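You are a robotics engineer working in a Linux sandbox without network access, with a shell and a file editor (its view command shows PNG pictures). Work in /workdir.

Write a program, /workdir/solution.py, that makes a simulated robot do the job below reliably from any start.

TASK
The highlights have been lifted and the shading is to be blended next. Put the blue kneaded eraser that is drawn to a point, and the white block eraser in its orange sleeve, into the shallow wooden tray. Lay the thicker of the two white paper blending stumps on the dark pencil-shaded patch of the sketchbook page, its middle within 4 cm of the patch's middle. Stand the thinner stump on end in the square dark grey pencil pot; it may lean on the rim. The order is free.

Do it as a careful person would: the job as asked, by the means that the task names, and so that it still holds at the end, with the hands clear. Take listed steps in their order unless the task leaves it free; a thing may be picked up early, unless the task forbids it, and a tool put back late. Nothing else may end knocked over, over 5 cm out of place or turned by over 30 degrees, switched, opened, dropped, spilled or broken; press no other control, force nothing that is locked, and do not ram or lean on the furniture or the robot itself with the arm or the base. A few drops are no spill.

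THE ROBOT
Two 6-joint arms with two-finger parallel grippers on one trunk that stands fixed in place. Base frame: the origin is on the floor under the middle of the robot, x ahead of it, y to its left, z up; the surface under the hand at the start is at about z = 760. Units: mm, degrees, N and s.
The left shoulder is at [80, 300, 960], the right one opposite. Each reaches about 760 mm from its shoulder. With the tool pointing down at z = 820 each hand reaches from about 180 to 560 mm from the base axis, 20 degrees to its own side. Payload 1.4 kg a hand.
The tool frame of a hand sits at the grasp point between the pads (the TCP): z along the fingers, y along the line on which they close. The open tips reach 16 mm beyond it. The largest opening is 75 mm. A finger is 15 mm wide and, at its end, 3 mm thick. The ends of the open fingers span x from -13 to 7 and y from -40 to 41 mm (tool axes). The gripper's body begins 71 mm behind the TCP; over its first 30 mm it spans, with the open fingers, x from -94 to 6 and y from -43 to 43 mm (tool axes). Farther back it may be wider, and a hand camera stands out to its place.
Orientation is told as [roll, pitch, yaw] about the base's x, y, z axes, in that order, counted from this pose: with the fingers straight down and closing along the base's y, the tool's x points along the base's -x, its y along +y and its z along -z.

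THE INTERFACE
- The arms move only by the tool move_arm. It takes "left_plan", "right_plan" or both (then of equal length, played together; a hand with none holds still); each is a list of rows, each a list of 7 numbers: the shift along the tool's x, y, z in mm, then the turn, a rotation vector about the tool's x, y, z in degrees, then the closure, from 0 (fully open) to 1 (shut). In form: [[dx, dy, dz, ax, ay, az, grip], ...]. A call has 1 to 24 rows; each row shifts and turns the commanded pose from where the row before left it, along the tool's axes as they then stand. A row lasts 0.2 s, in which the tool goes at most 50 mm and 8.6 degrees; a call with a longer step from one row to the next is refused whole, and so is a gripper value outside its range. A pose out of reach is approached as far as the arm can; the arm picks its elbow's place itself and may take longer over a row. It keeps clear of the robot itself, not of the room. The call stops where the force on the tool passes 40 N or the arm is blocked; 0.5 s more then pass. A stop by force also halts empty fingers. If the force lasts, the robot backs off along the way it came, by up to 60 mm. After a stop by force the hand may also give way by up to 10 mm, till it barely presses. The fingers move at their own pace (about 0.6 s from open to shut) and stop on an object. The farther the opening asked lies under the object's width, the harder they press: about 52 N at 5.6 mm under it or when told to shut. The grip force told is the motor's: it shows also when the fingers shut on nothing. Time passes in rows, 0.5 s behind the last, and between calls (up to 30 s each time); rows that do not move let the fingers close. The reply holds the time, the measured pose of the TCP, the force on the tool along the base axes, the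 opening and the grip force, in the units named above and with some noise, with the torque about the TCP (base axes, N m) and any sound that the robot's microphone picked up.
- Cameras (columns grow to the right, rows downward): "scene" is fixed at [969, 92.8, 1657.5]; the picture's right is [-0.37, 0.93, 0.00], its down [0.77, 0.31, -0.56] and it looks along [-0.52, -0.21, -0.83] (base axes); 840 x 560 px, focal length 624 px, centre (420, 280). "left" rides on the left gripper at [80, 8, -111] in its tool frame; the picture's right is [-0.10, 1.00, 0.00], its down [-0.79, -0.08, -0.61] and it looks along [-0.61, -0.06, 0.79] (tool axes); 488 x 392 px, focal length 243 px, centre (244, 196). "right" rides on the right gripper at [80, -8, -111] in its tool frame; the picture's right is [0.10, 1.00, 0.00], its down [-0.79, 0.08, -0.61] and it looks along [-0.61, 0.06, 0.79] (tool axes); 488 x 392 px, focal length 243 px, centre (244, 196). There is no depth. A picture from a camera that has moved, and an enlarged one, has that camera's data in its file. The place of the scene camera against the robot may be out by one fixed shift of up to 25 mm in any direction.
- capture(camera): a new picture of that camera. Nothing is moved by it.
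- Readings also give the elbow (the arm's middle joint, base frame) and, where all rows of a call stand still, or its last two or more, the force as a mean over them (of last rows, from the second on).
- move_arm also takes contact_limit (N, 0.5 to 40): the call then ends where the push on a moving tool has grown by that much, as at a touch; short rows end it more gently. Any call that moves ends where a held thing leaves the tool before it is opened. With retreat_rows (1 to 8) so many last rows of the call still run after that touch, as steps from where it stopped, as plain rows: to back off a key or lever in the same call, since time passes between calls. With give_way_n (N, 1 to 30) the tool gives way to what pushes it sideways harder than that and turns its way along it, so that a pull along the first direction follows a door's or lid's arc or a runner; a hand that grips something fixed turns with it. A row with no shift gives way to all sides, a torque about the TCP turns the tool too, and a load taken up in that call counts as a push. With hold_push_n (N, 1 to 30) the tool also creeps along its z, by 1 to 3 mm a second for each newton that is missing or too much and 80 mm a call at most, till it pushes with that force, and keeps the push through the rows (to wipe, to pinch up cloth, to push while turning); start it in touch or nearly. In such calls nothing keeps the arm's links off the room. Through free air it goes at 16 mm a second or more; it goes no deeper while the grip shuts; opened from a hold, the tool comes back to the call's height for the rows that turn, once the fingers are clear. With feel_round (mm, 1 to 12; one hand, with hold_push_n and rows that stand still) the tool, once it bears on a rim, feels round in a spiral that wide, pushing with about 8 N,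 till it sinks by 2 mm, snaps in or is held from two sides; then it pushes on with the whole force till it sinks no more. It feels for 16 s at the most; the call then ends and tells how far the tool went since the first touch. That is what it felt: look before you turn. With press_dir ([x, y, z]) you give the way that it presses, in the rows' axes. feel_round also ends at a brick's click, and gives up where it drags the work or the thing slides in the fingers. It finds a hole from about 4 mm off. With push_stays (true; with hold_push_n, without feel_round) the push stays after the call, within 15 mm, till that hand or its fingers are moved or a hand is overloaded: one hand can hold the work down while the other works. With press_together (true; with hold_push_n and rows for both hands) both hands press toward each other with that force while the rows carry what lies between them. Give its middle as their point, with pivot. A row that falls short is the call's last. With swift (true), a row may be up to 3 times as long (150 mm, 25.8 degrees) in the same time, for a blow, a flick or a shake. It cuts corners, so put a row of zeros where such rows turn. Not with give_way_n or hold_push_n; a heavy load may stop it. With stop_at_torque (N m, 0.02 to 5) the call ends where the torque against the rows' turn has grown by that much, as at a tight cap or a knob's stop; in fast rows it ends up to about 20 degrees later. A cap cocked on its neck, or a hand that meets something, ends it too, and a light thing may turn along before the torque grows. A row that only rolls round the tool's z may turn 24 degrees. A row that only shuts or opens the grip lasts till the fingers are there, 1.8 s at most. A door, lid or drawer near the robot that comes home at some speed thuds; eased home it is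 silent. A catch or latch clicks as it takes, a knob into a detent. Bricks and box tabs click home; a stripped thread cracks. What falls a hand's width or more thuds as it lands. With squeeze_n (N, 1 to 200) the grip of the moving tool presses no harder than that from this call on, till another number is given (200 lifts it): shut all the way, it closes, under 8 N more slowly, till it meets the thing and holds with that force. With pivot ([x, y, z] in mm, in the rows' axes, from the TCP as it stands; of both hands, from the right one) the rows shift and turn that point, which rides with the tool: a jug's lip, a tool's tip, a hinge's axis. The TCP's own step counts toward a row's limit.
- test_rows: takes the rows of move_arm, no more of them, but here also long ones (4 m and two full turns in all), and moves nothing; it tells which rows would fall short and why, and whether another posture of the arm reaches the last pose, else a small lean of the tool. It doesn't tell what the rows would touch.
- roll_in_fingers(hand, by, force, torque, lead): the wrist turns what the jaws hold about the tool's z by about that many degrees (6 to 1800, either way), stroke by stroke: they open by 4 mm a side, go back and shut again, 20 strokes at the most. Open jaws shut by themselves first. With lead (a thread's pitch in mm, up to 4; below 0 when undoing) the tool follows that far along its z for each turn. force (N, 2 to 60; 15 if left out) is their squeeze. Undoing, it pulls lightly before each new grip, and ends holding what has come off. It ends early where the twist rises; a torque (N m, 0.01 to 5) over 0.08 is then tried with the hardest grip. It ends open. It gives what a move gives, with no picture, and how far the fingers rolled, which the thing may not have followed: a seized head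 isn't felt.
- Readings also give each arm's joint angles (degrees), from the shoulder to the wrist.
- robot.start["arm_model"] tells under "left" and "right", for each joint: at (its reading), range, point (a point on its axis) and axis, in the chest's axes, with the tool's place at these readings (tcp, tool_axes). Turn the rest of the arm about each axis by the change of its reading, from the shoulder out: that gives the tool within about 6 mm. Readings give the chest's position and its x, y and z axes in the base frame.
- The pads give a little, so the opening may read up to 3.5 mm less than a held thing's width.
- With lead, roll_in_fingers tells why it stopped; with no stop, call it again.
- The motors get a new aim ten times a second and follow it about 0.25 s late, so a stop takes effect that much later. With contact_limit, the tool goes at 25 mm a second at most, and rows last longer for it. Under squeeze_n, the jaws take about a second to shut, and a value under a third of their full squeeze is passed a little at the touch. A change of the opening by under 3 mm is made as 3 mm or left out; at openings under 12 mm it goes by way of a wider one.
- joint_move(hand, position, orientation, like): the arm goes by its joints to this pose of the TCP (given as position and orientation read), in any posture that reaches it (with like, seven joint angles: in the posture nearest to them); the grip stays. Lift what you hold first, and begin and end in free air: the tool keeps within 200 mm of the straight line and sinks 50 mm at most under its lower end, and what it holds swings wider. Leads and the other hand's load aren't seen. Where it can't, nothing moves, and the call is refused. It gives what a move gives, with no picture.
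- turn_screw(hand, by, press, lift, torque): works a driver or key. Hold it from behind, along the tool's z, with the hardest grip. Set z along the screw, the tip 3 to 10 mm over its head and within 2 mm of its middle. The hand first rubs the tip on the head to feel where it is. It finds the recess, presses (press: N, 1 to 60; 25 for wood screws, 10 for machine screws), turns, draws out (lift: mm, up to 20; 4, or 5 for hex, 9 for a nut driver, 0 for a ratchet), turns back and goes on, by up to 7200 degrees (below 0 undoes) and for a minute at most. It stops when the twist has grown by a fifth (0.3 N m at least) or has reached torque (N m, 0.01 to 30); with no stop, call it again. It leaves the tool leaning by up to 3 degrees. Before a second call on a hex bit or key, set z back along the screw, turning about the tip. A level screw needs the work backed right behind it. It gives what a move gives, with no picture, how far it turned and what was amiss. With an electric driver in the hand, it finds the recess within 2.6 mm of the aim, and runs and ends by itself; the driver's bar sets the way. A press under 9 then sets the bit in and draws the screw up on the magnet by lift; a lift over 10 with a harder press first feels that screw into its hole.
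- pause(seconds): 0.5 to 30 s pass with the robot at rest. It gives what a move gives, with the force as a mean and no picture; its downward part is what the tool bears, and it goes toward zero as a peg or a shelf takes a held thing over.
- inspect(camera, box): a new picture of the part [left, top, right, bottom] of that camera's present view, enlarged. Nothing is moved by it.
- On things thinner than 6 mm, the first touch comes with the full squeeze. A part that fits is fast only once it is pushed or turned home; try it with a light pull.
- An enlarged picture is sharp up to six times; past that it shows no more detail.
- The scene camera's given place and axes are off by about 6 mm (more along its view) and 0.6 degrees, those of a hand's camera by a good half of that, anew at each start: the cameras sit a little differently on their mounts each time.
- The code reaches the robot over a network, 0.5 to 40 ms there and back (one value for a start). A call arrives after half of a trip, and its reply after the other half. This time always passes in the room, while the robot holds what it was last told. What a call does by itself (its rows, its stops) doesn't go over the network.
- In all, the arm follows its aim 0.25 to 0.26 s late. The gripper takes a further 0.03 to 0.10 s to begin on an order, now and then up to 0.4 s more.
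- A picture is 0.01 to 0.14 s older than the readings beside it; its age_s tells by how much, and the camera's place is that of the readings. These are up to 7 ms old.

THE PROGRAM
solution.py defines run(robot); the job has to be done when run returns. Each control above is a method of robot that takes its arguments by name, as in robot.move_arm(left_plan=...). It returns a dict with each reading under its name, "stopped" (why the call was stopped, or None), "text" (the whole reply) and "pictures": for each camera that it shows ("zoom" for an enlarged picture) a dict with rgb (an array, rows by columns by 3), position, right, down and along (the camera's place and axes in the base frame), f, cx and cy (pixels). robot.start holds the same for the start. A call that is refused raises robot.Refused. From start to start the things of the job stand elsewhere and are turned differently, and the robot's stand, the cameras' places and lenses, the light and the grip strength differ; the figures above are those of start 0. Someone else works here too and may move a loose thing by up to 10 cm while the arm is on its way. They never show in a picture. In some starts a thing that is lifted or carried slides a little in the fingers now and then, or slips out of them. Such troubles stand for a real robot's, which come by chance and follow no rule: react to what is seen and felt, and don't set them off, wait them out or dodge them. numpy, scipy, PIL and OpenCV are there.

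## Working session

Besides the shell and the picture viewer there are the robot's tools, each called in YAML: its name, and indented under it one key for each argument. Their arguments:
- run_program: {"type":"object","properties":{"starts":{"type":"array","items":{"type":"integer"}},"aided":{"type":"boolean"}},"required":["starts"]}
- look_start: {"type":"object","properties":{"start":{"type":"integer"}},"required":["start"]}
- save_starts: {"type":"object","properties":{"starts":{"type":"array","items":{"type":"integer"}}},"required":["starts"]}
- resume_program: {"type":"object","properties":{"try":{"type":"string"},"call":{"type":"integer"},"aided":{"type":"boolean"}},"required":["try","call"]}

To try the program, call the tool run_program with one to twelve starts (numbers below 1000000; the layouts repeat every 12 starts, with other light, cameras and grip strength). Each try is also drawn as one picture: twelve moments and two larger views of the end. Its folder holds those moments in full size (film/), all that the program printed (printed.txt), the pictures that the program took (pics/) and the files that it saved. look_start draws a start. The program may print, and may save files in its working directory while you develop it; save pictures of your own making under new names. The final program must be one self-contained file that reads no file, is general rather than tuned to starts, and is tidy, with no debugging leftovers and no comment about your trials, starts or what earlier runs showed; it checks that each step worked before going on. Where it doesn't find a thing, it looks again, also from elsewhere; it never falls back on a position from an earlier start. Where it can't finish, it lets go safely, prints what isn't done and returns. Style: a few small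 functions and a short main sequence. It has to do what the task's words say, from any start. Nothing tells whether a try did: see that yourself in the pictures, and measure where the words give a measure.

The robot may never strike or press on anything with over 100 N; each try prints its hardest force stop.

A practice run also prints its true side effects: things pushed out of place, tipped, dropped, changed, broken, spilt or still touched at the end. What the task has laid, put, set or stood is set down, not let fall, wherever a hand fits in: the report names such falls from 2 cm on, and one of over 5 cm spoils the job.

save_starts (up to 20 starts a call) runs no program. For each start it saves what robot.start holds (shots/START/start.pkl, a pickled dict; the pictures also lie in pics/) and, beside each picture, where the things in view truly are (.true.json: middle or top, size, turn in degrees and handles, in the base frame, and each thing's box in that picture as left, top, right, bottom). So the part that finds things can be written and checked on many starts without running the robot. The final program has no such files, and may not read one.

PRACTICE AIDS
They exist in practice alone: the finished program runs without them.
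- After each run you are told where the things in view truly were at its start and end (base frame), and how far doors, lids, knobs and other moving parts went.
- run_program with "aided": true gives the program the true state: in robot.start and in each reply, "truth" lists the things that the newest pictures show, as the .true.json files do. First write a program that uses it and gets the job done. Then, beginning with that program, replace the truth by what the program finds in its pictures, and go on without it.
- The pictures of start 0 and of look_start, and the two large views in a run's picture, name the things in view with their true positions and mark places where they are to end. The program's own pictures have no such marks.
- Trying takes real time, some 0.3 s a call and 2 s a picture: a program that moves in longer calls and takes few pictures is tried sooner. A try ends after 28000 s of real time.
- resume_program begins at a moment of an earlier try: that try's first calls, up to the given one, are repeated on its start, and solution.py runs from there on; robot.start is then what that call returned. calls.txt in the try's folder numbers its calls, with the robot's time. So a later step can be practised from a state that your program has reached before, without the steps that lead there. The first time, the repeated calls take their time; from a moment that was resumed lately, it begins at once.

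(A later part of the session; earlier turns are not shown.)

run_program:
  starts: [5004,5005,5006,5007,5008,5009,5010,5011,5012,5013,5014,5015]

```text
start 5004: the program ran to its end; ended at 381 s after 259 calls; force stops 0; side effects: none; picture: runs/056_start5004/film.png
truly, at the start (base frame, mm): pointed kneaded eraser middle [384.0, -195.0, 772.0]; wooden tool tray middle [338.0, 7.0, 769.0], turned -3.0 degrees; white block eraser middle [468.0, 132.0, 766.0], turned -78.0 degrees; thick blending stump middle [460.0, -320.0, 771.0], turned -180.0 degrees; sketchbook middle [499.0, -314.0, 763.0], turned 179.0 degrees; thin blending stump middle [638.0, 151.0, 764.0], turned -36.0 degrees; pencil pot middle [717.0, 5.0, 809.0], turned 10.0 degrees; phone volume key middle [477.0, -238.0, 771.0], slid to -0.0 (shut 0.0, open 1.0); mobile phone middle [516.0, -199.0, 771.0], turned 179.0 degrees; thin paper sheet middle [555.0, -310.0, 765.0], its own corners [[709.0, -104.0, 764.0], [432.0, -85.0, 765.0], [401.0, -522.0, 765.0], [680.0, -514.0, 765.0]], 100% lying open; plain wooden pencil middle [724.0, -439.0, 763.0], turned 85.0 degrees; white eraser chip middle [752.0, -166.0, 762.0], turned -180.0 degrees; round kneaded eraser middle [779.0, -396.0, 769.0]; clear wrapper middle [783.0, -402.0, 761.0], its own corners [[802.0, -386.0, 760.0], [764.0, -377.0, 760.0], [765.0, -419.0, 761.0], [806.0, -423.0, 762.0]], 100% lying open; yellow pencil middle [680.0, -598.0, 764.0], turned -108.0 degrees; dark green pencil middle [701.0, -585.0, 764.0], turned -102.0 degrees
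truly, at the end (base frame, mm): pointed kneaded eraser middle [289.0, 19.0, 771.0]; wooden tool tray middle [338.0, 11.0, 769.0], turned -3.0 degrees; white block eraser middle [376.0, 16.0, 770.0], turned -4.0 degrees; thick blending stump middle [383.0, -216.0, 771.0], turned -100.0 degrees; sketchbook middle [499.0, -314.0, 763.0], turned 179.0 degrees; thin blending stump middle [698.0, -25.0, 826.0], turned -138.0 degrees; pencil pot middle [717.0, 5.0, 809.0], turned 10.0 degrees; sketchbook cover middle [482.0, -744.0, 763.0], turned to -0.0 degrees (shut 180.0, open 0.0)
truly, parts that move: phone volume key slides from 0 (shut) to 1 (open) mm: -0 at the start, -0 to -0 on the way, -0 at the end; sketchbook cover turns from 180 (shut) to 0 (open) degrees: 0 at the start, 0 to 0 on the way, -0 at the end; plain ear cup turns from 0 (shut) to 95 (open) degrees: 0 at the start, 0 to 0 on the way, 0 at the end; keyed ear cup turns from 0 (shut) to 95 (open) degrees: 0 at the start, 0 to 0 on the way, 0 at the end; phone power key slides from 0 (shut) to 1 (open) mm: -0 at the start, -0 to -0 on the way, -0 at the end; headphones power key slides from 0 (shut) to 1 (open) mm: -0 at the start, -0 to -0 on the way, -0 at the end
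The kneaded eraser is at the tray.
The block eraser is at the tray.
The thick stump is at the patch.
The thin stump is at the pot.

start 5005: the program ran to its end; ended at 294 s after 209 calls; force stops 0; side effects: none; picture: runs/056_start5005/film.png
truly, at the start (base frame, mm): pointed kneaded eraser middle [384.0, -195.0, 772.0]; wooden tool tray middle [387.0, 6.0, 769.0], turned -160.0 degrees; white block eraser middle [440.0, 185.0, 766.0], turned -153.0 degrees; thick blending stump middle [460.0, -320.0, 771.0], turned -180.0 degrees; sketchbook middle [499.0, -314.0, 763.0], turned 179.0 degrees; thin blending stump middle [420.0, 240.0, 764.0], turned 8.0 degrees; pencil pot middle [584.0, 50.0, 809.0], turned 125.0 degrees; phone volume key middle [477.0, -238.0, 771.0], slid to -0.0 (shut 0.0, open 1.0); mobile phone middle [516.0, -199.0, 771.0], turned 179.0 degrees; thin paper sheet middle [555.0, -310.0, 765.0], its own corners [[709.0, -104.0, 764.0], [432.0, -85.0, 765.0], [401.0, -522.0, 765.0], [680.0, -514.0, 765.0]], 100% lying open; plain wooden pencil middle [724.0, -439.0, 763.0], turned 85.0 degrees; clear wrapper middle [783.0, -402.0, 761.0], its own corners [[802.0, -386.0, 760.0], [764.0, -377.0, 760.0], [765.0, -419.0, 761.0], [806.0, -423.0, 762.0]], 100% lying open; yellow pencil middle [680.0, -598.0, 764.0], turned -108.0 degrees; headphones power key middle [811.0, -202.0, 831.0], slid to -0.0 (shut 0.0, open 1.0); dark green pencil middle [701.0, -585.0, 764.0], turned -102.0 degrees; keyed ear cup middle [821.0, -222.0, 800.0], turned to 0.0 degrees (shut 0.0, open 95.0)
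truly, at the end (base frame, mm): pointed kneaded eraser middle [357.0, -5.0, 771.0]; wooden tool tray middle [386.0, 7.0, 769.0], turned -160.0 degrees; white block eraser middle [414.0, 32.0, 770.0], turned -124.0 degrees; thick blending stump middle [388.0, -211.0, 771.0], turned -99.0 degrees; sketchbook middle [499.0, -314.0, 763.0], turned 179.0 degrees; thin blending stump middle [619.0, 44.0, 826.0], turned -7.0 degrees; pencil pot middle [584.0, 50.0, 809.0], turned 125.0 degrees; pencil shaving middle [315.0, -473.0, 761.0], turned -180.0 degrees; sketchbook cover middle [482.0, -744.0, 763.0], turned to -0.0 degrees (shut 180.0, open 0.0)
truly, parts that move: phone volume key slides from 0 (shut) to 1 (open) mm: -0 at the start, -0 to -0 on the way, -0 at the end; headphones power key slides from 0 (shut) to 1 (open) mm: -0 at the start, -0 to -0 on the way, -0 at the end; keyed ear cup turns from 0 (shut) to 95 (open) degrees: 0 at the start, 0 to 0 on the way, 0 at the end; sketchbook cover turns from 180 (shut) to 0 (open) degrees: 0 at the start, 0 to 0 on the way, -0 at the end; plain ear cup turns from 0 (shut) to 95 (open) degrees: 0 at the start, 0 to 0 on the way, 0 at the end; phone power key slides from 0 (shut) to 1 (open) mm: -0 at the start, -0 to -0 on the way, -0 at the end
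The kneaded eraser is at the tray.
The block eraser is at the tray.
The thick stump is at the patch.
The thin stump is at the pot.

start 5006: the program ran to its end; ended at 302 s after 213 calls; force stops 0; side effects: none; picture: runs/056_start5006/film.png
truly, at the start (base frame, mm): pointed kneaded eraser middle [334.0, -195.0, 772.0]; wooden tool tray middle [361.0, 20.0, 769.0], turned 177.0 degrees; white block eraser middle [393.0, 166.0, 766.0], turned -122.0 degrees; thick blending stump middle [410.0, -320.0, 771.0], turned -180.0 degrees; sketchbook middle [449.0, -314.0, 763.0], turned 179.0 degrees; thin blending stump middle [525.0, 109.0, 764.0], turned 10.0 degrees; pencil pot middle [557.0, 22.0, 809.0], turned -121.0 degrees; phone volume key middle [427.0, -238.0, 771.0], slid to -0.0 (shut 0.0, open 1.0); phone power key middle [427.0, -210.0, 771.0], slid to -0.0 (shut 0.0, open 1.0); thin paper sheet middle [505.0, -310.0, 765.0], its own corners [[659.0, -104.0, 764.0], [382.0, -85.0, 765.0], [351.0, -522.0, 765.0], [630.0, -514.0, 765.0]], 100% lying open; mobile phone middle [466.0, -199.0, 771.0], turned 179.0 degrees; plain wooden pencil middle [674.0, -439.0, 763.0], turned 85.0 degrees; round kneaded eraser middle [729.0, -396.0, 769.0]; clear wrapper middle [733.0, -402.0, 761.0], its own corners [[752.0, -386.0, 760.0], [714.0, -377.0, 760.0], [715.0, -419.0, 761.0], [756.0, -423.0, 762.0]], 100% lying open; headphones power key middle [761.0, -202.0, 831.0], slid to -0.0 (shut 0.0, open 1.0); keyed ear cup middle [771.0, -222.0, 800.0], turned to 0.0 degrees (shut 0.0, open 95.0)
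truly, at the end (base frame, mm): pointed kneaded eraser middle [320.0, 27.0, 771.0]; wooden tool tray middle [361.0, 20.0, 769.0], turned 177.0 degrees; white block eraser middle [404.0, 23.0, 770.0], turned 161.0 degrees; thick blending stump middle [340.0, -209.0, 771.0], turned -92.0 degrees; sketchbook middle [449.0, -314.0, 763.0], turned 179.0 degrees; thin blending stump middle [529.0, 12.0, 824.0], turned 10.0 degrees; pencil pot middle [559.0, 20.0, 809.0], turned -122.0 degrees; sketchbook cover middle [432.0, -744.0, 763.0], turned to -0.0 degrees (shut 180.0, open 0.0)
truly, parts that move: phone volume key slides from 0 (shut) to 1 (open) mm: -0 at the start, -0 to -0 on the way, -0 at the end; phone power key slides from 0 (shut) to 1 (open) mm: -0 at the start, -0 to -0 on the way, -0 at the end; headphones power key slides from 0 (shut) to 1 (open) mm: -0 at the start, -0 to -0 on the way, -0 at the end; keyed ear cup turns from 0 (shut) to 95 (open) degrees: 0 at the start, 0 to 0 on the way, 0 at the end; sketchbook cover turns from 180 (shut) to 0 (open) degrees: 0 at the start, 0 to 0 on the way, -0 at the end; plain ear cup turns from 0 (shut) to 95 (open) degrees: 0 at the start, 0 to 0 on the way, 0 at the end
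The kneaded eraser is at the tray.
The block eraser is at the tray.
The thick stump is at the patch.
The thin stump is at the pot.

start 5007: the program ran to its end; ended at 298 s after 207 calls; force stops 0; side effects: none; picture: runs/056_start5007/film.png
truly, at the start (base frame, mm): pointed kneaded eraser middle [384.0, -145.0, 772.0]; wooden tool tray middle [370.0, 74.0, 769.0], turned -37.0 degrees; white block eraser middle [428.0, 275.0, 766.0], turned 58.0 degrees; thick blending stump middle [460.0, -270.0, 771.0], turned -180.0 degrees; sketchbook middle [499.0, -264.0, 763.0], turned 179.0 degrees; thin blending stump middle [519.0, 221.0, 764.0], turned -73.0 degrees; pencil pot middle [628.0, 69.0, 809.0], turned -22.0 degrees; phone volume key middle [477.0, -188.0, 771.0], slid to -0.0 (shut 0.0, open 1.0); thin paper sheet middle [555.0, -260.0, 765.0], its own corners [[709.0, -54.0, 764.0], [432.0, -35.0, 765.0], [401.0, -472.0, 765.0], [680.0, -464.0, 765.0]], 100% lying open; mobile phone middle [516.0, -149.0, 771.0], turned 179.0 degrees; plain wooden pencil middle [724.0, -389.0, 763.0], turned 85.0 degrees; yellow pencil middle [680.0, -548.0, 764.0], turned -108.0 degrees; dark green pencil middle [701.0, -535.0, 764.0], turned -102.0 degrees; sketchbook cover middle [482.0, -694.0, 763.0], turned to 0.0 degrees (shut 180.0, open 0.0)
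truly, at the end (base frame, mm): pointed kneaded eraser middle [331.0, 103.0, 771.0]; wooden tool tray middle [370.0, 74.0, 769.0], turned -37.0 degrees; white block eraser middle [400.0, 54.0, 770.0], turned -37.0 degrees; thick blending stump middle [384.0, -151.0, 771.0], turned -97.0 degrees; sketchbook middle [499.0, -264.0, 763.0], turned 179.0 degrees; thin blending stump middle [659.0, 83.0, 826.0], turned -163.0 degrees; pencil pot middle [628.0, 69.0, 809.0], turned -23.0 degrees; sketchbook cover middle [482.0, -694.0, 763.0], turned to -0.0 degrees (shut 180.0, open 0.0)
truly, parts that move: phone volume key slides from 0 (shut) to 1 (open) mm: -0 at the start, -0 to -0 on the way, -0 at the end; sketchbook cover turns from 180 (shut) to 0 (open) degrees: 0 at the start, 0 to 0 on the way, -0 at the end; plain ear cup turns from 0 (shut) to 95 (open) degrees: 0 at the start, 0 to 0 on the way, 0 at the end; keyed ear cup turns from 0 (shut) to 95 (open) degrees: 0 at the start, 0 to 0 on the way, 0 at the end; phone power key slides from 0 (shut) to 1 (open) mm: -0 at the start, -0 to -0 on the way, -0 at the end
The kneaded eraser is at the tray.
The block eraser is at the tray.
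The thick stump is at the patch.
The thin stump is at the pot.

start 5008: the program ran to its end; ended at 295 s after 201 calls; force stops 0; side effects: none; picture: runs/056_start5008/film.png
truly, at the start (base frame, mm): pointed kneaded eraser middle [613.0, 102.0, 773.0]; wooden tool tray middle [462.0, -117.0, 769.0], turned 82.0 degrees; white block eraser middle [330.0, -84.0, 766.0], turned -16.0 degrees; thick blending stump middle [685.0, -25.0, 771.0], turned 178.0 degrees; sketchbook middle [724.0, -20.0, 763.0], turned 177.0 degrees; thin blending stump middle [223.0, -17.0, 764.0], turned 106.0 degrees; pencil pot middle [439.0, 175.0, 809.0], turned -91.0 degrees; plain ear cup middle [580.0, 299.0, 801.0], turned to 0.0 degrees (shut 0.0, open 95.0); folding headphones middle [618.0, 312.0, 784.0], turned -90.0 degrees; white eraser chip middle [616.0, 252.0, 762.0], turned -90.0 degrees; sketchbook cover middle [693.0, -450.0, 755.0], turned to -2.0 degrees (shut 180.0, open 0.0); mobile phone middle [745.0, 94.0, 771.0], turned 177.0 degrees; eraser case lid middle [697.0, 580.0, 787.0], turned to -0.0 degrees (shut 0.0, open 120.0); eraser case middle [700.0, 580.0, 773.0], turned -90.0 degrees
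truly, at the end (base frame, mm): pointed kneaded eraser middle [490.0, -69.0, 771.0]; wooden tool tray middle [463.0, -116.0, 769.0], turned 82.0 degrees; white block eraser middle [452.0, -146.0, 770.0], turned -85.0 degrees; thick blending stump middle [605.0, 95.0, 771.0], turned -145.0 degrees; sketchbook middle [724.0, -20.0, 763.0], turned 177.0 degrees; thin blending stump middle [464.0, 151.0, 826.0], turned 129.0 degrees; pencil pot middle [439.0, 175.0, 809.0], turned -91.0 degrees
truly, parts that move: plain ear cup turns from 0 (shut) to 95 (open) degrees: 0 at the start, 0 to 0 on the way, 0 at the end; sketchbook cover turns from 180 (shut) to 0 (open) degrees: -2 at the start, -2 to -2 on the way, -2 at the end; eraser case lid turns from 0 (shut) to 120 (open) degrees: -0 at the start, -0 to -0 on the way, -0 at the end; phone volume key slides from 0 (shut) to 1 (open) mm: -0 at the start, -0 to -0 on the way, -0 at the end; keyed ear cup turns from 0 (shut) to 95 (open) degrees: 0 at the start, 0 to 0 on the way, 0 at the end; phone power key slides from 0 (shut) to 1 (open) mm: -0 at the start, -0 to -0 on the way, -0 at the end; headphones power key slides from 0 (shut) to 1 (open) mm: -0 at the start, -0 to -0 on the way, -0 at the end
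The kneaded eraser is at the tray.
The block eraser is at the tray.
The thick stump is at the patch.
The thin stump is at the pot.

start 5009: the program ran to its end; ended at 300 s after 207 calls; force stops 0; side effects: none; picture: runs/056_start5009/film.png
truly, at the start (base frame, mm): pointed kneaded eraser middle [384.0, -145.0, 772.0]; wooden tool tray middle [420.0, 30.0, 769.0], turned -180.0 degrees; white block eraser middle [427.0, 144.0, 766.0], turned -76.0 degrees; thick blending stump middle [460.0, -270.0, 771.0], turned 180.0 degrees; sketchbook middle [499.0, -264.0, 763.0], turned 179.0 degrees; thin blending stump middle [519.0, 163.0, 764.0], turned 57.0 degrees; pencil pot middle [625.0, 118.0, 809.0], turned 105.0 degrees; phone volume key middle [477.0, -188.0, 771.0], slid to -0.0 (shut 0.0, open 1.0); thin paper sheet middle [555.0, -260.0, 765.0], its own corners [[709.0, -54.0, 764.0], [432.0, -35.0, 765.0], [401.0, -472.0, 765.0], [680.0, -464.0, 765.0]], 100% lying open; mobile phone middle [516.0, -149.0, 771.0], turned 179.0 degrees; plain wooden pencil middle [724.0, -389.0, 763.0], turned 85.0 degrees; yellow pencil middle [680.0, -548.0, 764.0], turned -108.0 degrees; dark green pencil middle [701.0, -535.0, 764.0], turned -102.0 degrees; round kneaded eraser middle [779.0, -346.0, 769.0]; clear wrapper middle [783.0, -352.0, 761.0], its own corners [[802.0, -336.0, 760.0], [764.0, -327.0, 760.0], [765.0, -369.0, 761.0], [806.0, -373.0, 762.0]], 100% lying open; sketchbook cover middle [482.0, -694.0, 763.0], turned to 0.0 degrees (shut 180.0, open 0.0)
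truly, at the end (base frame, mm): pointed kneaded eraser middle [387.0, 38.0, 771.0]; wooden tool tray middle [421.0, 33.0, 769.0], turned 180.0 degrees; white block eraser middle [461.0, 39.0, 770.0], turned -31.0 degrees; thick blending stump middle [388.0, -168.0, 771.0], turned -97.0 degrees; sketchbook middle [499.0, -264.0, 763.0], turned 179.0 degrees; thin blending stump middle [658.0, 100.0, 827.0], turned -34.0 degrees; pencil pot middle [626.0, 118.0, 809.0], turned 105.0 degrees; sketchbook cover middle [482.0, -694.0, 763.0], turned to -0.0 degrees (shut 180.0, open 0.0)
truly, parts that move: phone volume key slides from 0 (shut) to 1 (open) mm: -0 at the start, -0 to -0 on the way, -0 at the end; sketchbook cover turns from 180 (shut) to 0 (open) degrees: 0 at the start, 0 to 0 on the way, -0 at the end; plain ear cup turns from 0 (shut) to 95 (open) degrees: 0 at the start, 0 to 0 on the way, 0 at the end; keyed ear cup turns from 0 (shut) to 95 (open) degrees: 0 at the start, 0 to 0 on the way, 0 at the end; phone power key slides from 0 (shut) to 1 (open) mm: -0 at the start, -0 to -0 on the way, -0 at the end; headphones power key slides from 0 (shut) to 1 (open) mm: -0 at the start, -0 to -0 on the way, -0 at the end
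The kneaded eraser is at the tray.
The block eraser is at the tray.
The thick stump is at the patch.
The thin stump is at the pot.

start 5010: the program ran to its end; ended at 310 s after 210 calls; force stops 0; side effects: none; picture: runs/056_start5010/film.png
truly, at the start (base frame, mm): pointed kneaded eraser middle [384.0, -145.0, 772.0]; wooden tool tray middle [404.0, 52.0, 769.0], turned 176.0 degrees; white block eraser middle [443.0, 251.0, 766.0], turned -96.0 degrees; thick blending stump middle [460.0, -270.0, 771.0], turned -180.0 degrees; sketchbook middle [499.0, -264.0, 763.0], turned 179.0 degrees; thin blending stump middle [530.0, 212.0, 764.0], turned -88.0 degrees; pencil pot middle [594.0, 79.0, 809.0], turned 168.0 degrees; phone volume key middle [477.0, -188.0, 771.0], slid to -0.0 (shut 0.0, open 1.0); thin paper sheet middle [555.0, -260.0, 765.0], its own corners [[709.0, -54.0, 764.0], [432.0, -35.0, 765.0], [401.0, -472.0, 765.0], [680.0, -464.0, 765.0]], 100% lying open; mobile phone middle [516.0, -149.0, 771.0], turned 179.0 degrees; plain wooden pencil middle [724.0, -389.0, 763.0], turned 85.0 degrees; yellow pencil middle [680.0, -548.0, 764.0], turned -108.0 degrees; dark green pencil middle [701.0, -535.0, 764.0], turned -102.0 degrees; round kneaded eraser middle [779.0, -346.0, 769.0]; clear wrapper middle [783.0, -352.0, 761.0], its own corners [[802.0, -336.0, 760.0], [764.0, -327.0, 760.0], [765.0, -369.0, 761.0], [806.0, -373.0, 762.0]], 100% lying open; sketchbook cover middle [482.0, -694.0, 763.0], turned to 0.0 degrees (shut 180.0, open 0.0)
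truly, at the end (base frame, mm): pointed kneaded eraser middle [357.0, 60.0, 771.0]; wooden tool tray middle [404.0, 53.0, 769.0], turned 176.0 degrees; white block eraser middle [431.0, 52.0, 770.0], turned -171.0 degrees; thick blending stump middle [383.0, -148.0, 771.0], turned -99.0 degrees; sketchbook middle [499.0, -264.0, 763.0], turned 179.0 degrees; thin blending stump middle [624.0, 98.0, 826.0], turned -143.0 degrees; pencil pot middle [594.0, 79.0, 809.0], turned 168.0 degrees; sketchbook cover middle [482.0, -694.0, 763.0], turned to -0.0 degrees (shut 180.0, open 0.0)
truly, parts that move: phone volume key slides from 0 (shut) to 1 (open) mm: -0 at the start, -0 to -0 on the way, -0 at the end; sketchbook cover turns from 180 (shut) to 0 (open) degrees: 0 at the start, 0 to 0 on the way, -0 at the end; plain ear cup turns from 0 (shut) to 95 (open) degrees: 0 at the start, 0 to 0 on the way, 0 at the end; keyed ear cup turns from 0 (shut) to 95 (open) degrees: 0 at the start, 0 to 0 on the way, 0 at the end; phone power key slides from 0 (shut) to 1 (open) mm: -0 at the start, -0 to -0 on the way, -0 at the end; headphones power key slides from 0 (shut) to 1 (open) mm: -0 at the start, -0 to -0 on the way, -0 at the end
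The kneaded eraser is at the tray.
The block eraser is at the tray.
The thick stump is at the patch.
The thin stump is at the pot.

start 5011: the program ran to its end; ended at 372 s after 265 calls; force stops 0; side effects: none; picture: runs/056_start5011/film.png
truly, at the start (base frame, mm): pointed kneaded eraser middle [384.0, -195.0, 772.0]; wooden tool tray middle [365.0, 71.0, 769.0], turned 13.0 degrees; white block eraser middle [483.0, 194.0, 766.0], turned -166.0 degrees; thick blending stump middle [460.0, -320.0, 771.0], turned -180.0 degrees; sketchbook middle [499.0, -314.0, 763.0], turned 179.0 degrees; thin blending stump middle [599.0, 174.0, 764.0], turned 132.0 degrees; pencil pot middle [626.0, 11.0, 809.0], turned -176.0 degrees; phone volume key middle [477.0, -238.0, 771.0], slid to -0.0 (shut 0.0, open 1.0); mobile phone middle [516.0, -199.0, 771.0], turned 179.0 degrees; thin paper sheet middle [555.0, -310.0, 765.0], its own corners [[709.0, -104.0, 764.0], [432.0, -85.0, 765.0], [401.0, -522.0, 765.0], [680.0, -514.0, 765.0]], 100% lying open; yellow pencil middle [680.0, -598.0, 764.0], turned -108.0 degrees; dark green pencil middle [701.0, -585.0, 764.0], turned -102.0 degrees; keyed ear cup middle [821.0, -222.0, 800.0], turned to 0.0 degrees (shut 0.0, open 95.0); plain ear cup middle [799.0, -130.0, 801.0], turned to 0.0 degrees (shut 0.0, open 95.0)
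truly, at the end (base frame, mm): pointed kneaded eraser middle [316.0, 61.0, 771.0]; wooden tool tray middle [365.0, 71.0, 769.0], turned 13.0 degrees; white block eraser middle [398.0, 77.0, 770.0], turned -168.0 degrees; thick blending stump middle [381.0, -198.0, 771.0], turned -97.0 degrees; sketchbook middle [499.0, -314.0, 763.0], turned 179.0 degrees; thin blending stump middle [599.0, 35.0, 825.0], turned 151.0 degrees; pencil pot middle [624.0, 12.0, 809.0], turned -174.0 degrees; sketchbook cover middle [482.0, -744.0, 763.0], turned to -0.0 degrees (shut 180.0, open 0.0)
truly, parts that move: phone volume key slides from 0 (shut) to 1 (open) mm: -0 at the start, -0 to -0 on the way, -0 at the end; keyed ear cup turns from 0 (shut) to 95 (open) degrees: 0 at the start, 0 to 0 on the way, 0 at the end; plain ear cup turns from 0 (shut) to 95 (open) degrees: 0 at the start, 0 to 0 on the way, 0 at the end; sketchbook cover turns from 180 (shut) to 0 (open) degrees: 0 at the start, 0 to 0 on the way, -0 at the end; phone power key slides from 0 (shut) to 1 (open) mm: -0 at the start, -0 to -0 on the way, -0 at the end
The kneaded eraser is at the tray.
The block eraser is at the tray.
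The thick stump is at the patch.
The thin stump is at the pot.

start 5012: the program ran to its end; ended at 383 s after 262 calls; force stops 0; side effects: none; picture: runs/056_start5012/film.png
truly, at the start (base frame, mm): pointed kneaded eraser middle [384.0, -145.0, 772.0]; wooden tool tray middle [355.0, 65.0, 769.0], turned 11.0 degrees; white block eraser middle [382.0, 234.0, 766.0], turned -79.0 degrees; thick blending stump middle [460.0, -270.0, 771.0], turned -180.0 degrees; sketchbook middle [499.0, -264.0, 763.0], turned 179.0 degrees; thin blending stump middle [572.0, 232.0, 764.0], turned -163.0 degrees; pencil pot middle [724.0, 71.0, 809.0], turned -84.0 degrees; phone volume key middle [477.0, -188.0, 771.0], slid to -0.0 (shut 0.0, open 1.0); thin paper sheet middle [555.0, -260.0, 765.0], its own corners [[709.0, -54.0, 764.0], [432.0, -35.0, 765.0], [401.0, -472.0, 765.0], [680.0, -464.0, 765.0]], 100% lying open; mobile phone middle [516.0, -149.0, 771.0], turned 179.0 degrees; plain wooden pencil middle [724.0, -389.0, 763.0], turned 85.0 degrees; yellow pencil middle [680.0, -548.0, 764.0], turned -108.0 degrees; dark green pencil middle [701.0, -535.0, 764.0], turned -102.0 degrees; round kneaded eraser middle [779.0, -346.0, 769.0]; clear wrapper middle [783.0, -352.0, 761.0], its own corners [[802.0, -336.0, 760.0], [764.0, -327.0, 760.0], [765.0, -369.0, 761.0], [806.0, -373.0, 762.0]], 100% lying open; sketchbook cover middle [482.0, -694.0, 763.0], turned to 0.0 degrees (shut 180.0, open 0.0)
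truly, at the end (base frame, mm): pointed kneaded eraser middle [311.0, 56.0, 771.0]; wooden tool tray middle [355.0, 65.0, 769.0], turned 11.0 degrees; white block eraser middle [387.0, 68.0, 770.0], turned -3.0 degrees; thick blending stump middle [382.0, -159.0, 771.0], turned -101.0 degrees; sketchbook middle [499.0, -264.0, 763.0], turned 179.0 degrees; thin blending stump middle [703.0, 43.0, 826.0], turned 45.0 degrees; pencil pot middle [724.0, 71.0, 809.0], turned -84.0 degrees; sketchbook cover middle [482.0, -694.0, 763.0], turned to -0.0 degrees (shut 180.0, open 0.0)
truly, parts that move: phone volume key slides from 0 (shut) to 1 (open) mm: -0 at the start, -0 to -0 on the way, -0 at the end; sketchbook cover turns from 180 (shut) to 0 (open) degrees: 0 at the start, 0 to 0 on the way, -0 at the end; plain ear cup turns from 0 (shut) to 95 (open) degrees: 0 at the start, 0 to 0 on the way, 0 at the end; keyed ear cup turns from 0 (shut) to 95 (open) degrees: 0 at the start, 0 to 0 on the way, 0 at the end; phone power key slides from 0 (shut) to 1 (open) mm: -0 at the start, -0 to -0 on the way, -0 at the end; headphones power key slides from 0 (shut) to 1 (open) mm: -0 at the start, -0 to -0 on the way, -0 at the end
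The kneaded eraser is at the tray.
The block eraser is at the tray.
The thick stump is at the patch.
The thin stump is at the pot.

start 5013: the program ran to its end; ended at 316 s after 214 calls; force stops 0; side effects: none; picture: runs/056_start5013/film.png
truly, at the start (base frame, mm): pointed kneaded eraser middle [536.0, -127.0, 772.0]; wooden tool tray middle [333.0, 16.0, 769.0], turned -13.0 degrees; white block eraser middle [415.0, 188.0, 766.0], turned 78.0 degrees; thick blending stump middle [417.0, -211.0, 771.0], turned 94.0 degrees; sketchbook middle [426.0, -249.0, 763.0], turned 93.0 degrees; thin blending stump middle [495.0, 172.0, 764.0], turned 120.0 degrees; pencil pot middle [688.0, 51.0, 809.0], turned -178.0 degrees; thin paper sheet middle [433.0, -306.0, 765.0], its own corners [[649.0, -444.0, 764.0], [649.0, -167.0, 765.0], [211.0, -167.0, 765.0], [239.0, -444.0, 765.0]], 100% lying open; mobile phone middle [542.0, -259.0, 771.0], turned 93.0 degrees; plain wooden pencil middle [674.0, -439.0, 763.0], turned 85.0 degrees; round kneaded eraser middle [729.0, -396.0, 769.0]; clear wrapper middle [733.0, -402.0, 761.0], its own corners [[752.0, -386.0, 760.0], [714.0, -377.0, 760.0], [715.0, -419.0, 761.0], [756.0, -423.0, 762.0]], 100% lying open; keyed ear cup middle [771.0, -222.0, 800.0], turned to 0.0 degrees (shut 0.0, open 95.0); yellow pencil middle [630.0, -598.0, 764.0], turned -108.0 degrees; dark green pencil middle [651.0, -585.0, 764.0], turned -102.0 degrees; plain ear cup middle [749.0, -130.0, 801.0], turned to 0.0 degrees (shut 0.0, open 95.0)
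truly, at the end (base frame, mm): pointed kneaded eraser middle [371.0, 7.0, 771.0]; wooden tool tray middle [337.0, 20.0, 769.0], turned -11.0 degrees; white block eraser middle [301.0, 28.0, 770.0], turned 32.0 degrees; thick blending stump middle [525.0, -116.0, 771.0], turned -1.0 degrees; sketchbook middle [426.0, -249.0, 763.0], turned 93.0 degrees; thin blending stump middle [716.0, 25.0, 827.0], turned 135.0 degrees; pencil pot middle [688.0, 51.0, 809.0], turned -178.0 degrees; thin paper sheet middle [435.0, -306.0, 765.0], its own corners [[651.0, -445.0, 764.0], [650.0, -167.0, 765.0], [212.0, -168.0, 765.0], [240.0, -445.0, 765.0]], 100% lying open
truly, parts that move: keyed ear cup turns from 0 (shut) to 95 (open) degrees: 0 at the start, 0 to 0 on the way, 0 at the end; plain ear cup turns from 0 (shut) to 95 (open) degrees: 0 at the start, 0 to 0 on the way, 0 at the end; phone power key slides from 0 (shut) to 1 (open) mm: -0 at the start, -0 to -0 on the way, -0 at the end; phone volume key slides from 0 (shut) to 1 (open) mm: -0 at the start, -0 to -0 on the way, -0 at the end; sketchbook cover turns from 180 (shut) to 0 (open) degrees: -2 at the start, -2 to -2 on the way, -2 at the end; headphones power key slides from 0 (shut) to 1 (open) mm: -0 at the start, -0 to -0 on the way, -0 at the end
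The kneaded eraser is at the tray.
The block eraser is at the tray.
The thick stump is at the patch.
The thin stump is at the pot.

start 5014: the program ran to its end; ended at 297 s after 208 calls; force stops 0; side effects: none; picture: runs/056_start5014/film.png
truly, at the start (base frame, mm): pointed kneaded eraser middle [384.0, -95.0, 772.0]; wooden tool tray middle [436.0, 92.0, 769.0], turned 1.0 degrees; white block eraser middle [392.0, 249.0, 766.0], turned 127.0 degrees; thick blending stump middle [460.0, -220.0, 771.0], turned -180.0 degrees; sketchbook middle [499.0, -214.0, 763.0], turned 179.0 degrees; thin blending stump middle [471.0, 248.0, 764.0], turned 66.0 degrees; pencil pot middle [683.0, 173.0, 809.0], turned -69.0 degrees; pencil shaving middle [315.0, -373.0, 761.0], turned -180.0 degrees; phone volume key middle [477.0, -138.0, 771.0], slid to -0.0 (shut 0.0, open 1.0); thin paper sheet middle [555.0, -210.0, 765.0], its own corners [[709.0, -4.0, 764.0], [432.0, 15.0, 765.0], [401.0, -422.0, 765.0], [680.0, -414.0, 765.0]], 100% lying open; mobile phone middle [516.0, -99.0, 771.0], turned 179.0 degrees; yellow pencil middle [680.0, -498.0, 764.0], turned -108.0 degrees; sketchbook cover middle [482.0, -644.0, 763.0], turned to 0.0 degrees (shut 180.0, open 0.0)
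truly, at the end (base frame, mm): pointed kneaded eraser middle [395.0, 97.0, 771.0]; wooden tool tray middle [436.0, 90.0, 769.0], turned 0.0 degrees; white block eraser middle [464.0, 84.0, 770.0], turned 166.0 degrees; thick blending stump middle [379.0, -114.0, 771.0], turned -100.0 degrees; sketchbook middle [499.0, -214.0, 763.0], turned 179.0 degrees; thin blending stump middle [719.0, 160.0, 826.0], turned -20.0 degrees; pencil pot middle [687.0, 172.0, 809.0], turned -66.0 degrees; sketchbook cover middle [482.0, -644.0, 763.0], turned to -0.0 degrees (shut 180.0, open 0.0)
truly, parts that move: phone volume key slides from 0 (shut) to 1 (open) mm: -0 at the start, -0 to -0 on the way, -0 at the end; sketchbook cover turns from 180 (shut) to 0 (open) degrees: 0 at the start, 0 to 0 on the way, -0 at the end; plain ear cup turns from 0 (shut) to 95 (open) degrees: 0 at the start, 0 to 0 on the way, 0 at the end; keyed ear cup turns from 0 (shut) to 95 (open) degrees: 0 at the start, 0 to 0 on the way, 0 at the end; phone power key slides from 0 (shut) to 1 (open) mm: -0 at the start, -0 to -0 on the way, -0 at the end
The kneaded eraser is at the tray.
The block eraser is at the tray.
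The thick stump is at the patch.
The thin stump is at the pot.

start 5015: the program ran to its end; ended at 310 s after 210 calls; force stops 0; side effects: none; picture: runs/056_start5015/film.png
truly, at the start (base frame, mm): pointed kneaded eraser middle [334.0, -95.0, 772.0]; wooden tool tray middle [352.0, 100.0, 769.0], turned 168.0 degrees; white block eraser middle [322.0, 255.0, 766.0], turned -96.0 degrees; thick blending stump middle [410.0, -220.0, 771.0], turned -180.0 degrees; sketchbook middle [449.0, -214.0, 763.0], turned 179.0 degrees; thin blending stump middle [418.0, 259.0, 764.0], turned -67.0 degrees; pencil pot middle [705.0, 109.0, 809.0], turned -42.0 degrees; thin paper sheet middle [505.0, -210.0, 765.0], its own corners [[659.0, -4.0, 764.0], [382.0, 15.0, 765.0], [351.0, -422.0, 765.0], [630.0, -414.0, 765.0]], 100% lying open; phone volume key middle [427.0, -138.0, 771.0], slid to -0.0 (shut 0.0, open 1.0); phone power key middle [427.0, -110.0, 771.0], slid to -0.0 (shut 0.0, open 1.0); mobile phone middle [466.0, -99.0, 771.0], turned 179.0 degrees; plain wooden pencil middle [674.0, -339.0, 763.0], turned 85.0 degrees; yellow pencil middle [630.0, -498.0, 764.0], turned -108.0 degrees; dark green pencil middle [651.0, -485.0, 764.0], turned -102.0 degrees; round kneaded eraser middle [729.0, -296.0, 769.0]; clear wrapper middle [733.0, -302.0, 761.0], its own corners [[752.0, -286.0, 760.0], [714.0, -277.0, 760.0], [715.0, -319.0, 761.0], [756.0, -323.0, 762.0]], 100% lying open
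truly, at the end (base frame, mm): pointed kneaded eraser middle [319.0, 113.0, 771.0]; wooden tool tray middle [350.0, 97.0, 769.0], turned 167.0 degrees; white block eraser middle [390.0, 92.0, 770.0], turned -41.0 degrees; thick blending stump middle [332.0, -112.0, 771.0], turned -100.0 degrees; sketchbook middle [449.0, -214.0, 763.0], turned 179.0 degrees; thin blending stump middle [743.0, 112.0, 827.0], turned -2.0 degrees; pencil pot middle [707.0, 108.0, 809.0], turned -40.0 degrees; sketchbook cover middle [432.0, -644.0, 763.0], turned to -0.0 degrees (shut 180.0, open 0.0)
truly, parts that move: phone volume key slides from 0 (shut) to 1 (open) mm: -0 at the start, -0 to -0 on the way, -0 at the end; phone power key slides from 0 (shut) to 1 (open) mm: -0 at the start, -0 to -0 on the way, -0 at the end; sketchbook cover turns from 180 (shut) to 0 (open) degrees: 0 at the start, 0 to 0 on the way, -0 at the end; headphones power key slides from 0 (shut) to 1 (open) mm: -0 at the start, -0 to -0 on the way, -0 at the end; plain ear cup turns from 0 (shut) to 95 (open) degrees: 0 at the start, 0 to 0 on the way, 0 at the end; keyed ear cup turns from 0 (shut) to 95 (open) degrees: 0 at the start, 0 to 0 on the way, 0 at the end
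The kneaded eraser is at the tray.
The block eraser is at the tray.
The thick stump is at the patch.
The thin stump is at the pot.
```

```bash
cd /workdir && cmp solution.py /tmp/solution_056.py && echo same && python -m py_compile solution.py && wc -l solution.py && ls runs | tail -15 && grep -nE "open\(|truth|pickle|imwrite|\.save\(|TODO|debug" solution.py; ls runs/056_start5008
```

```text
same
1226 solution.py
055_start4126
055_start4130
055_start4132
056_start5004
056_start5005
056_start5006
056_start5007
056_start5008
056_start5009
056_start5010
056_start5011
056_start5012
056_start5013
056_start5014
056_start5015
calls.txt
film
film.png
pics
printed.txt
solution.py
```

View /workdir/runs/056_start5008/film.png

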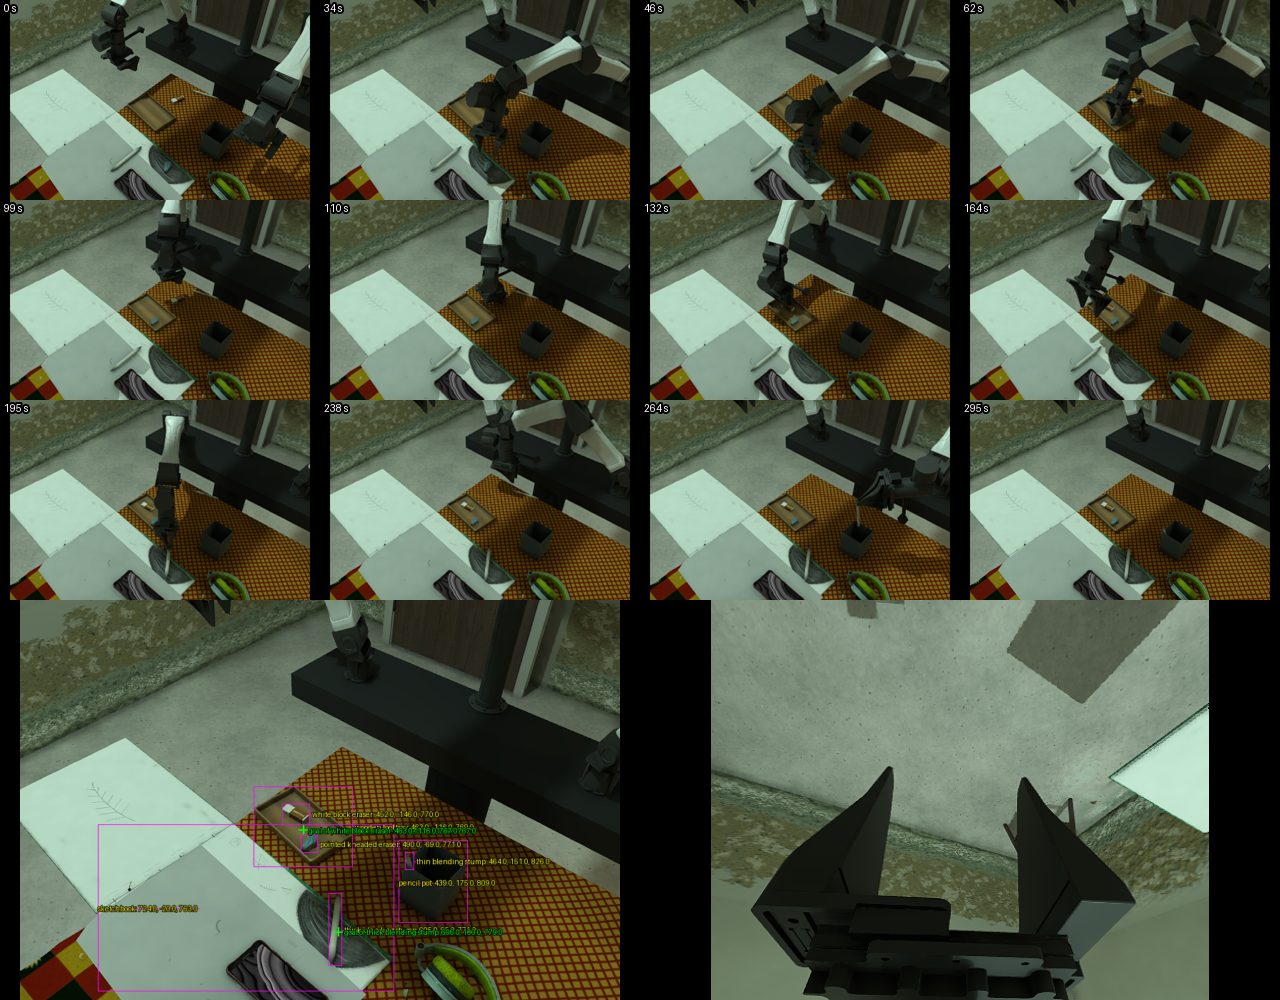

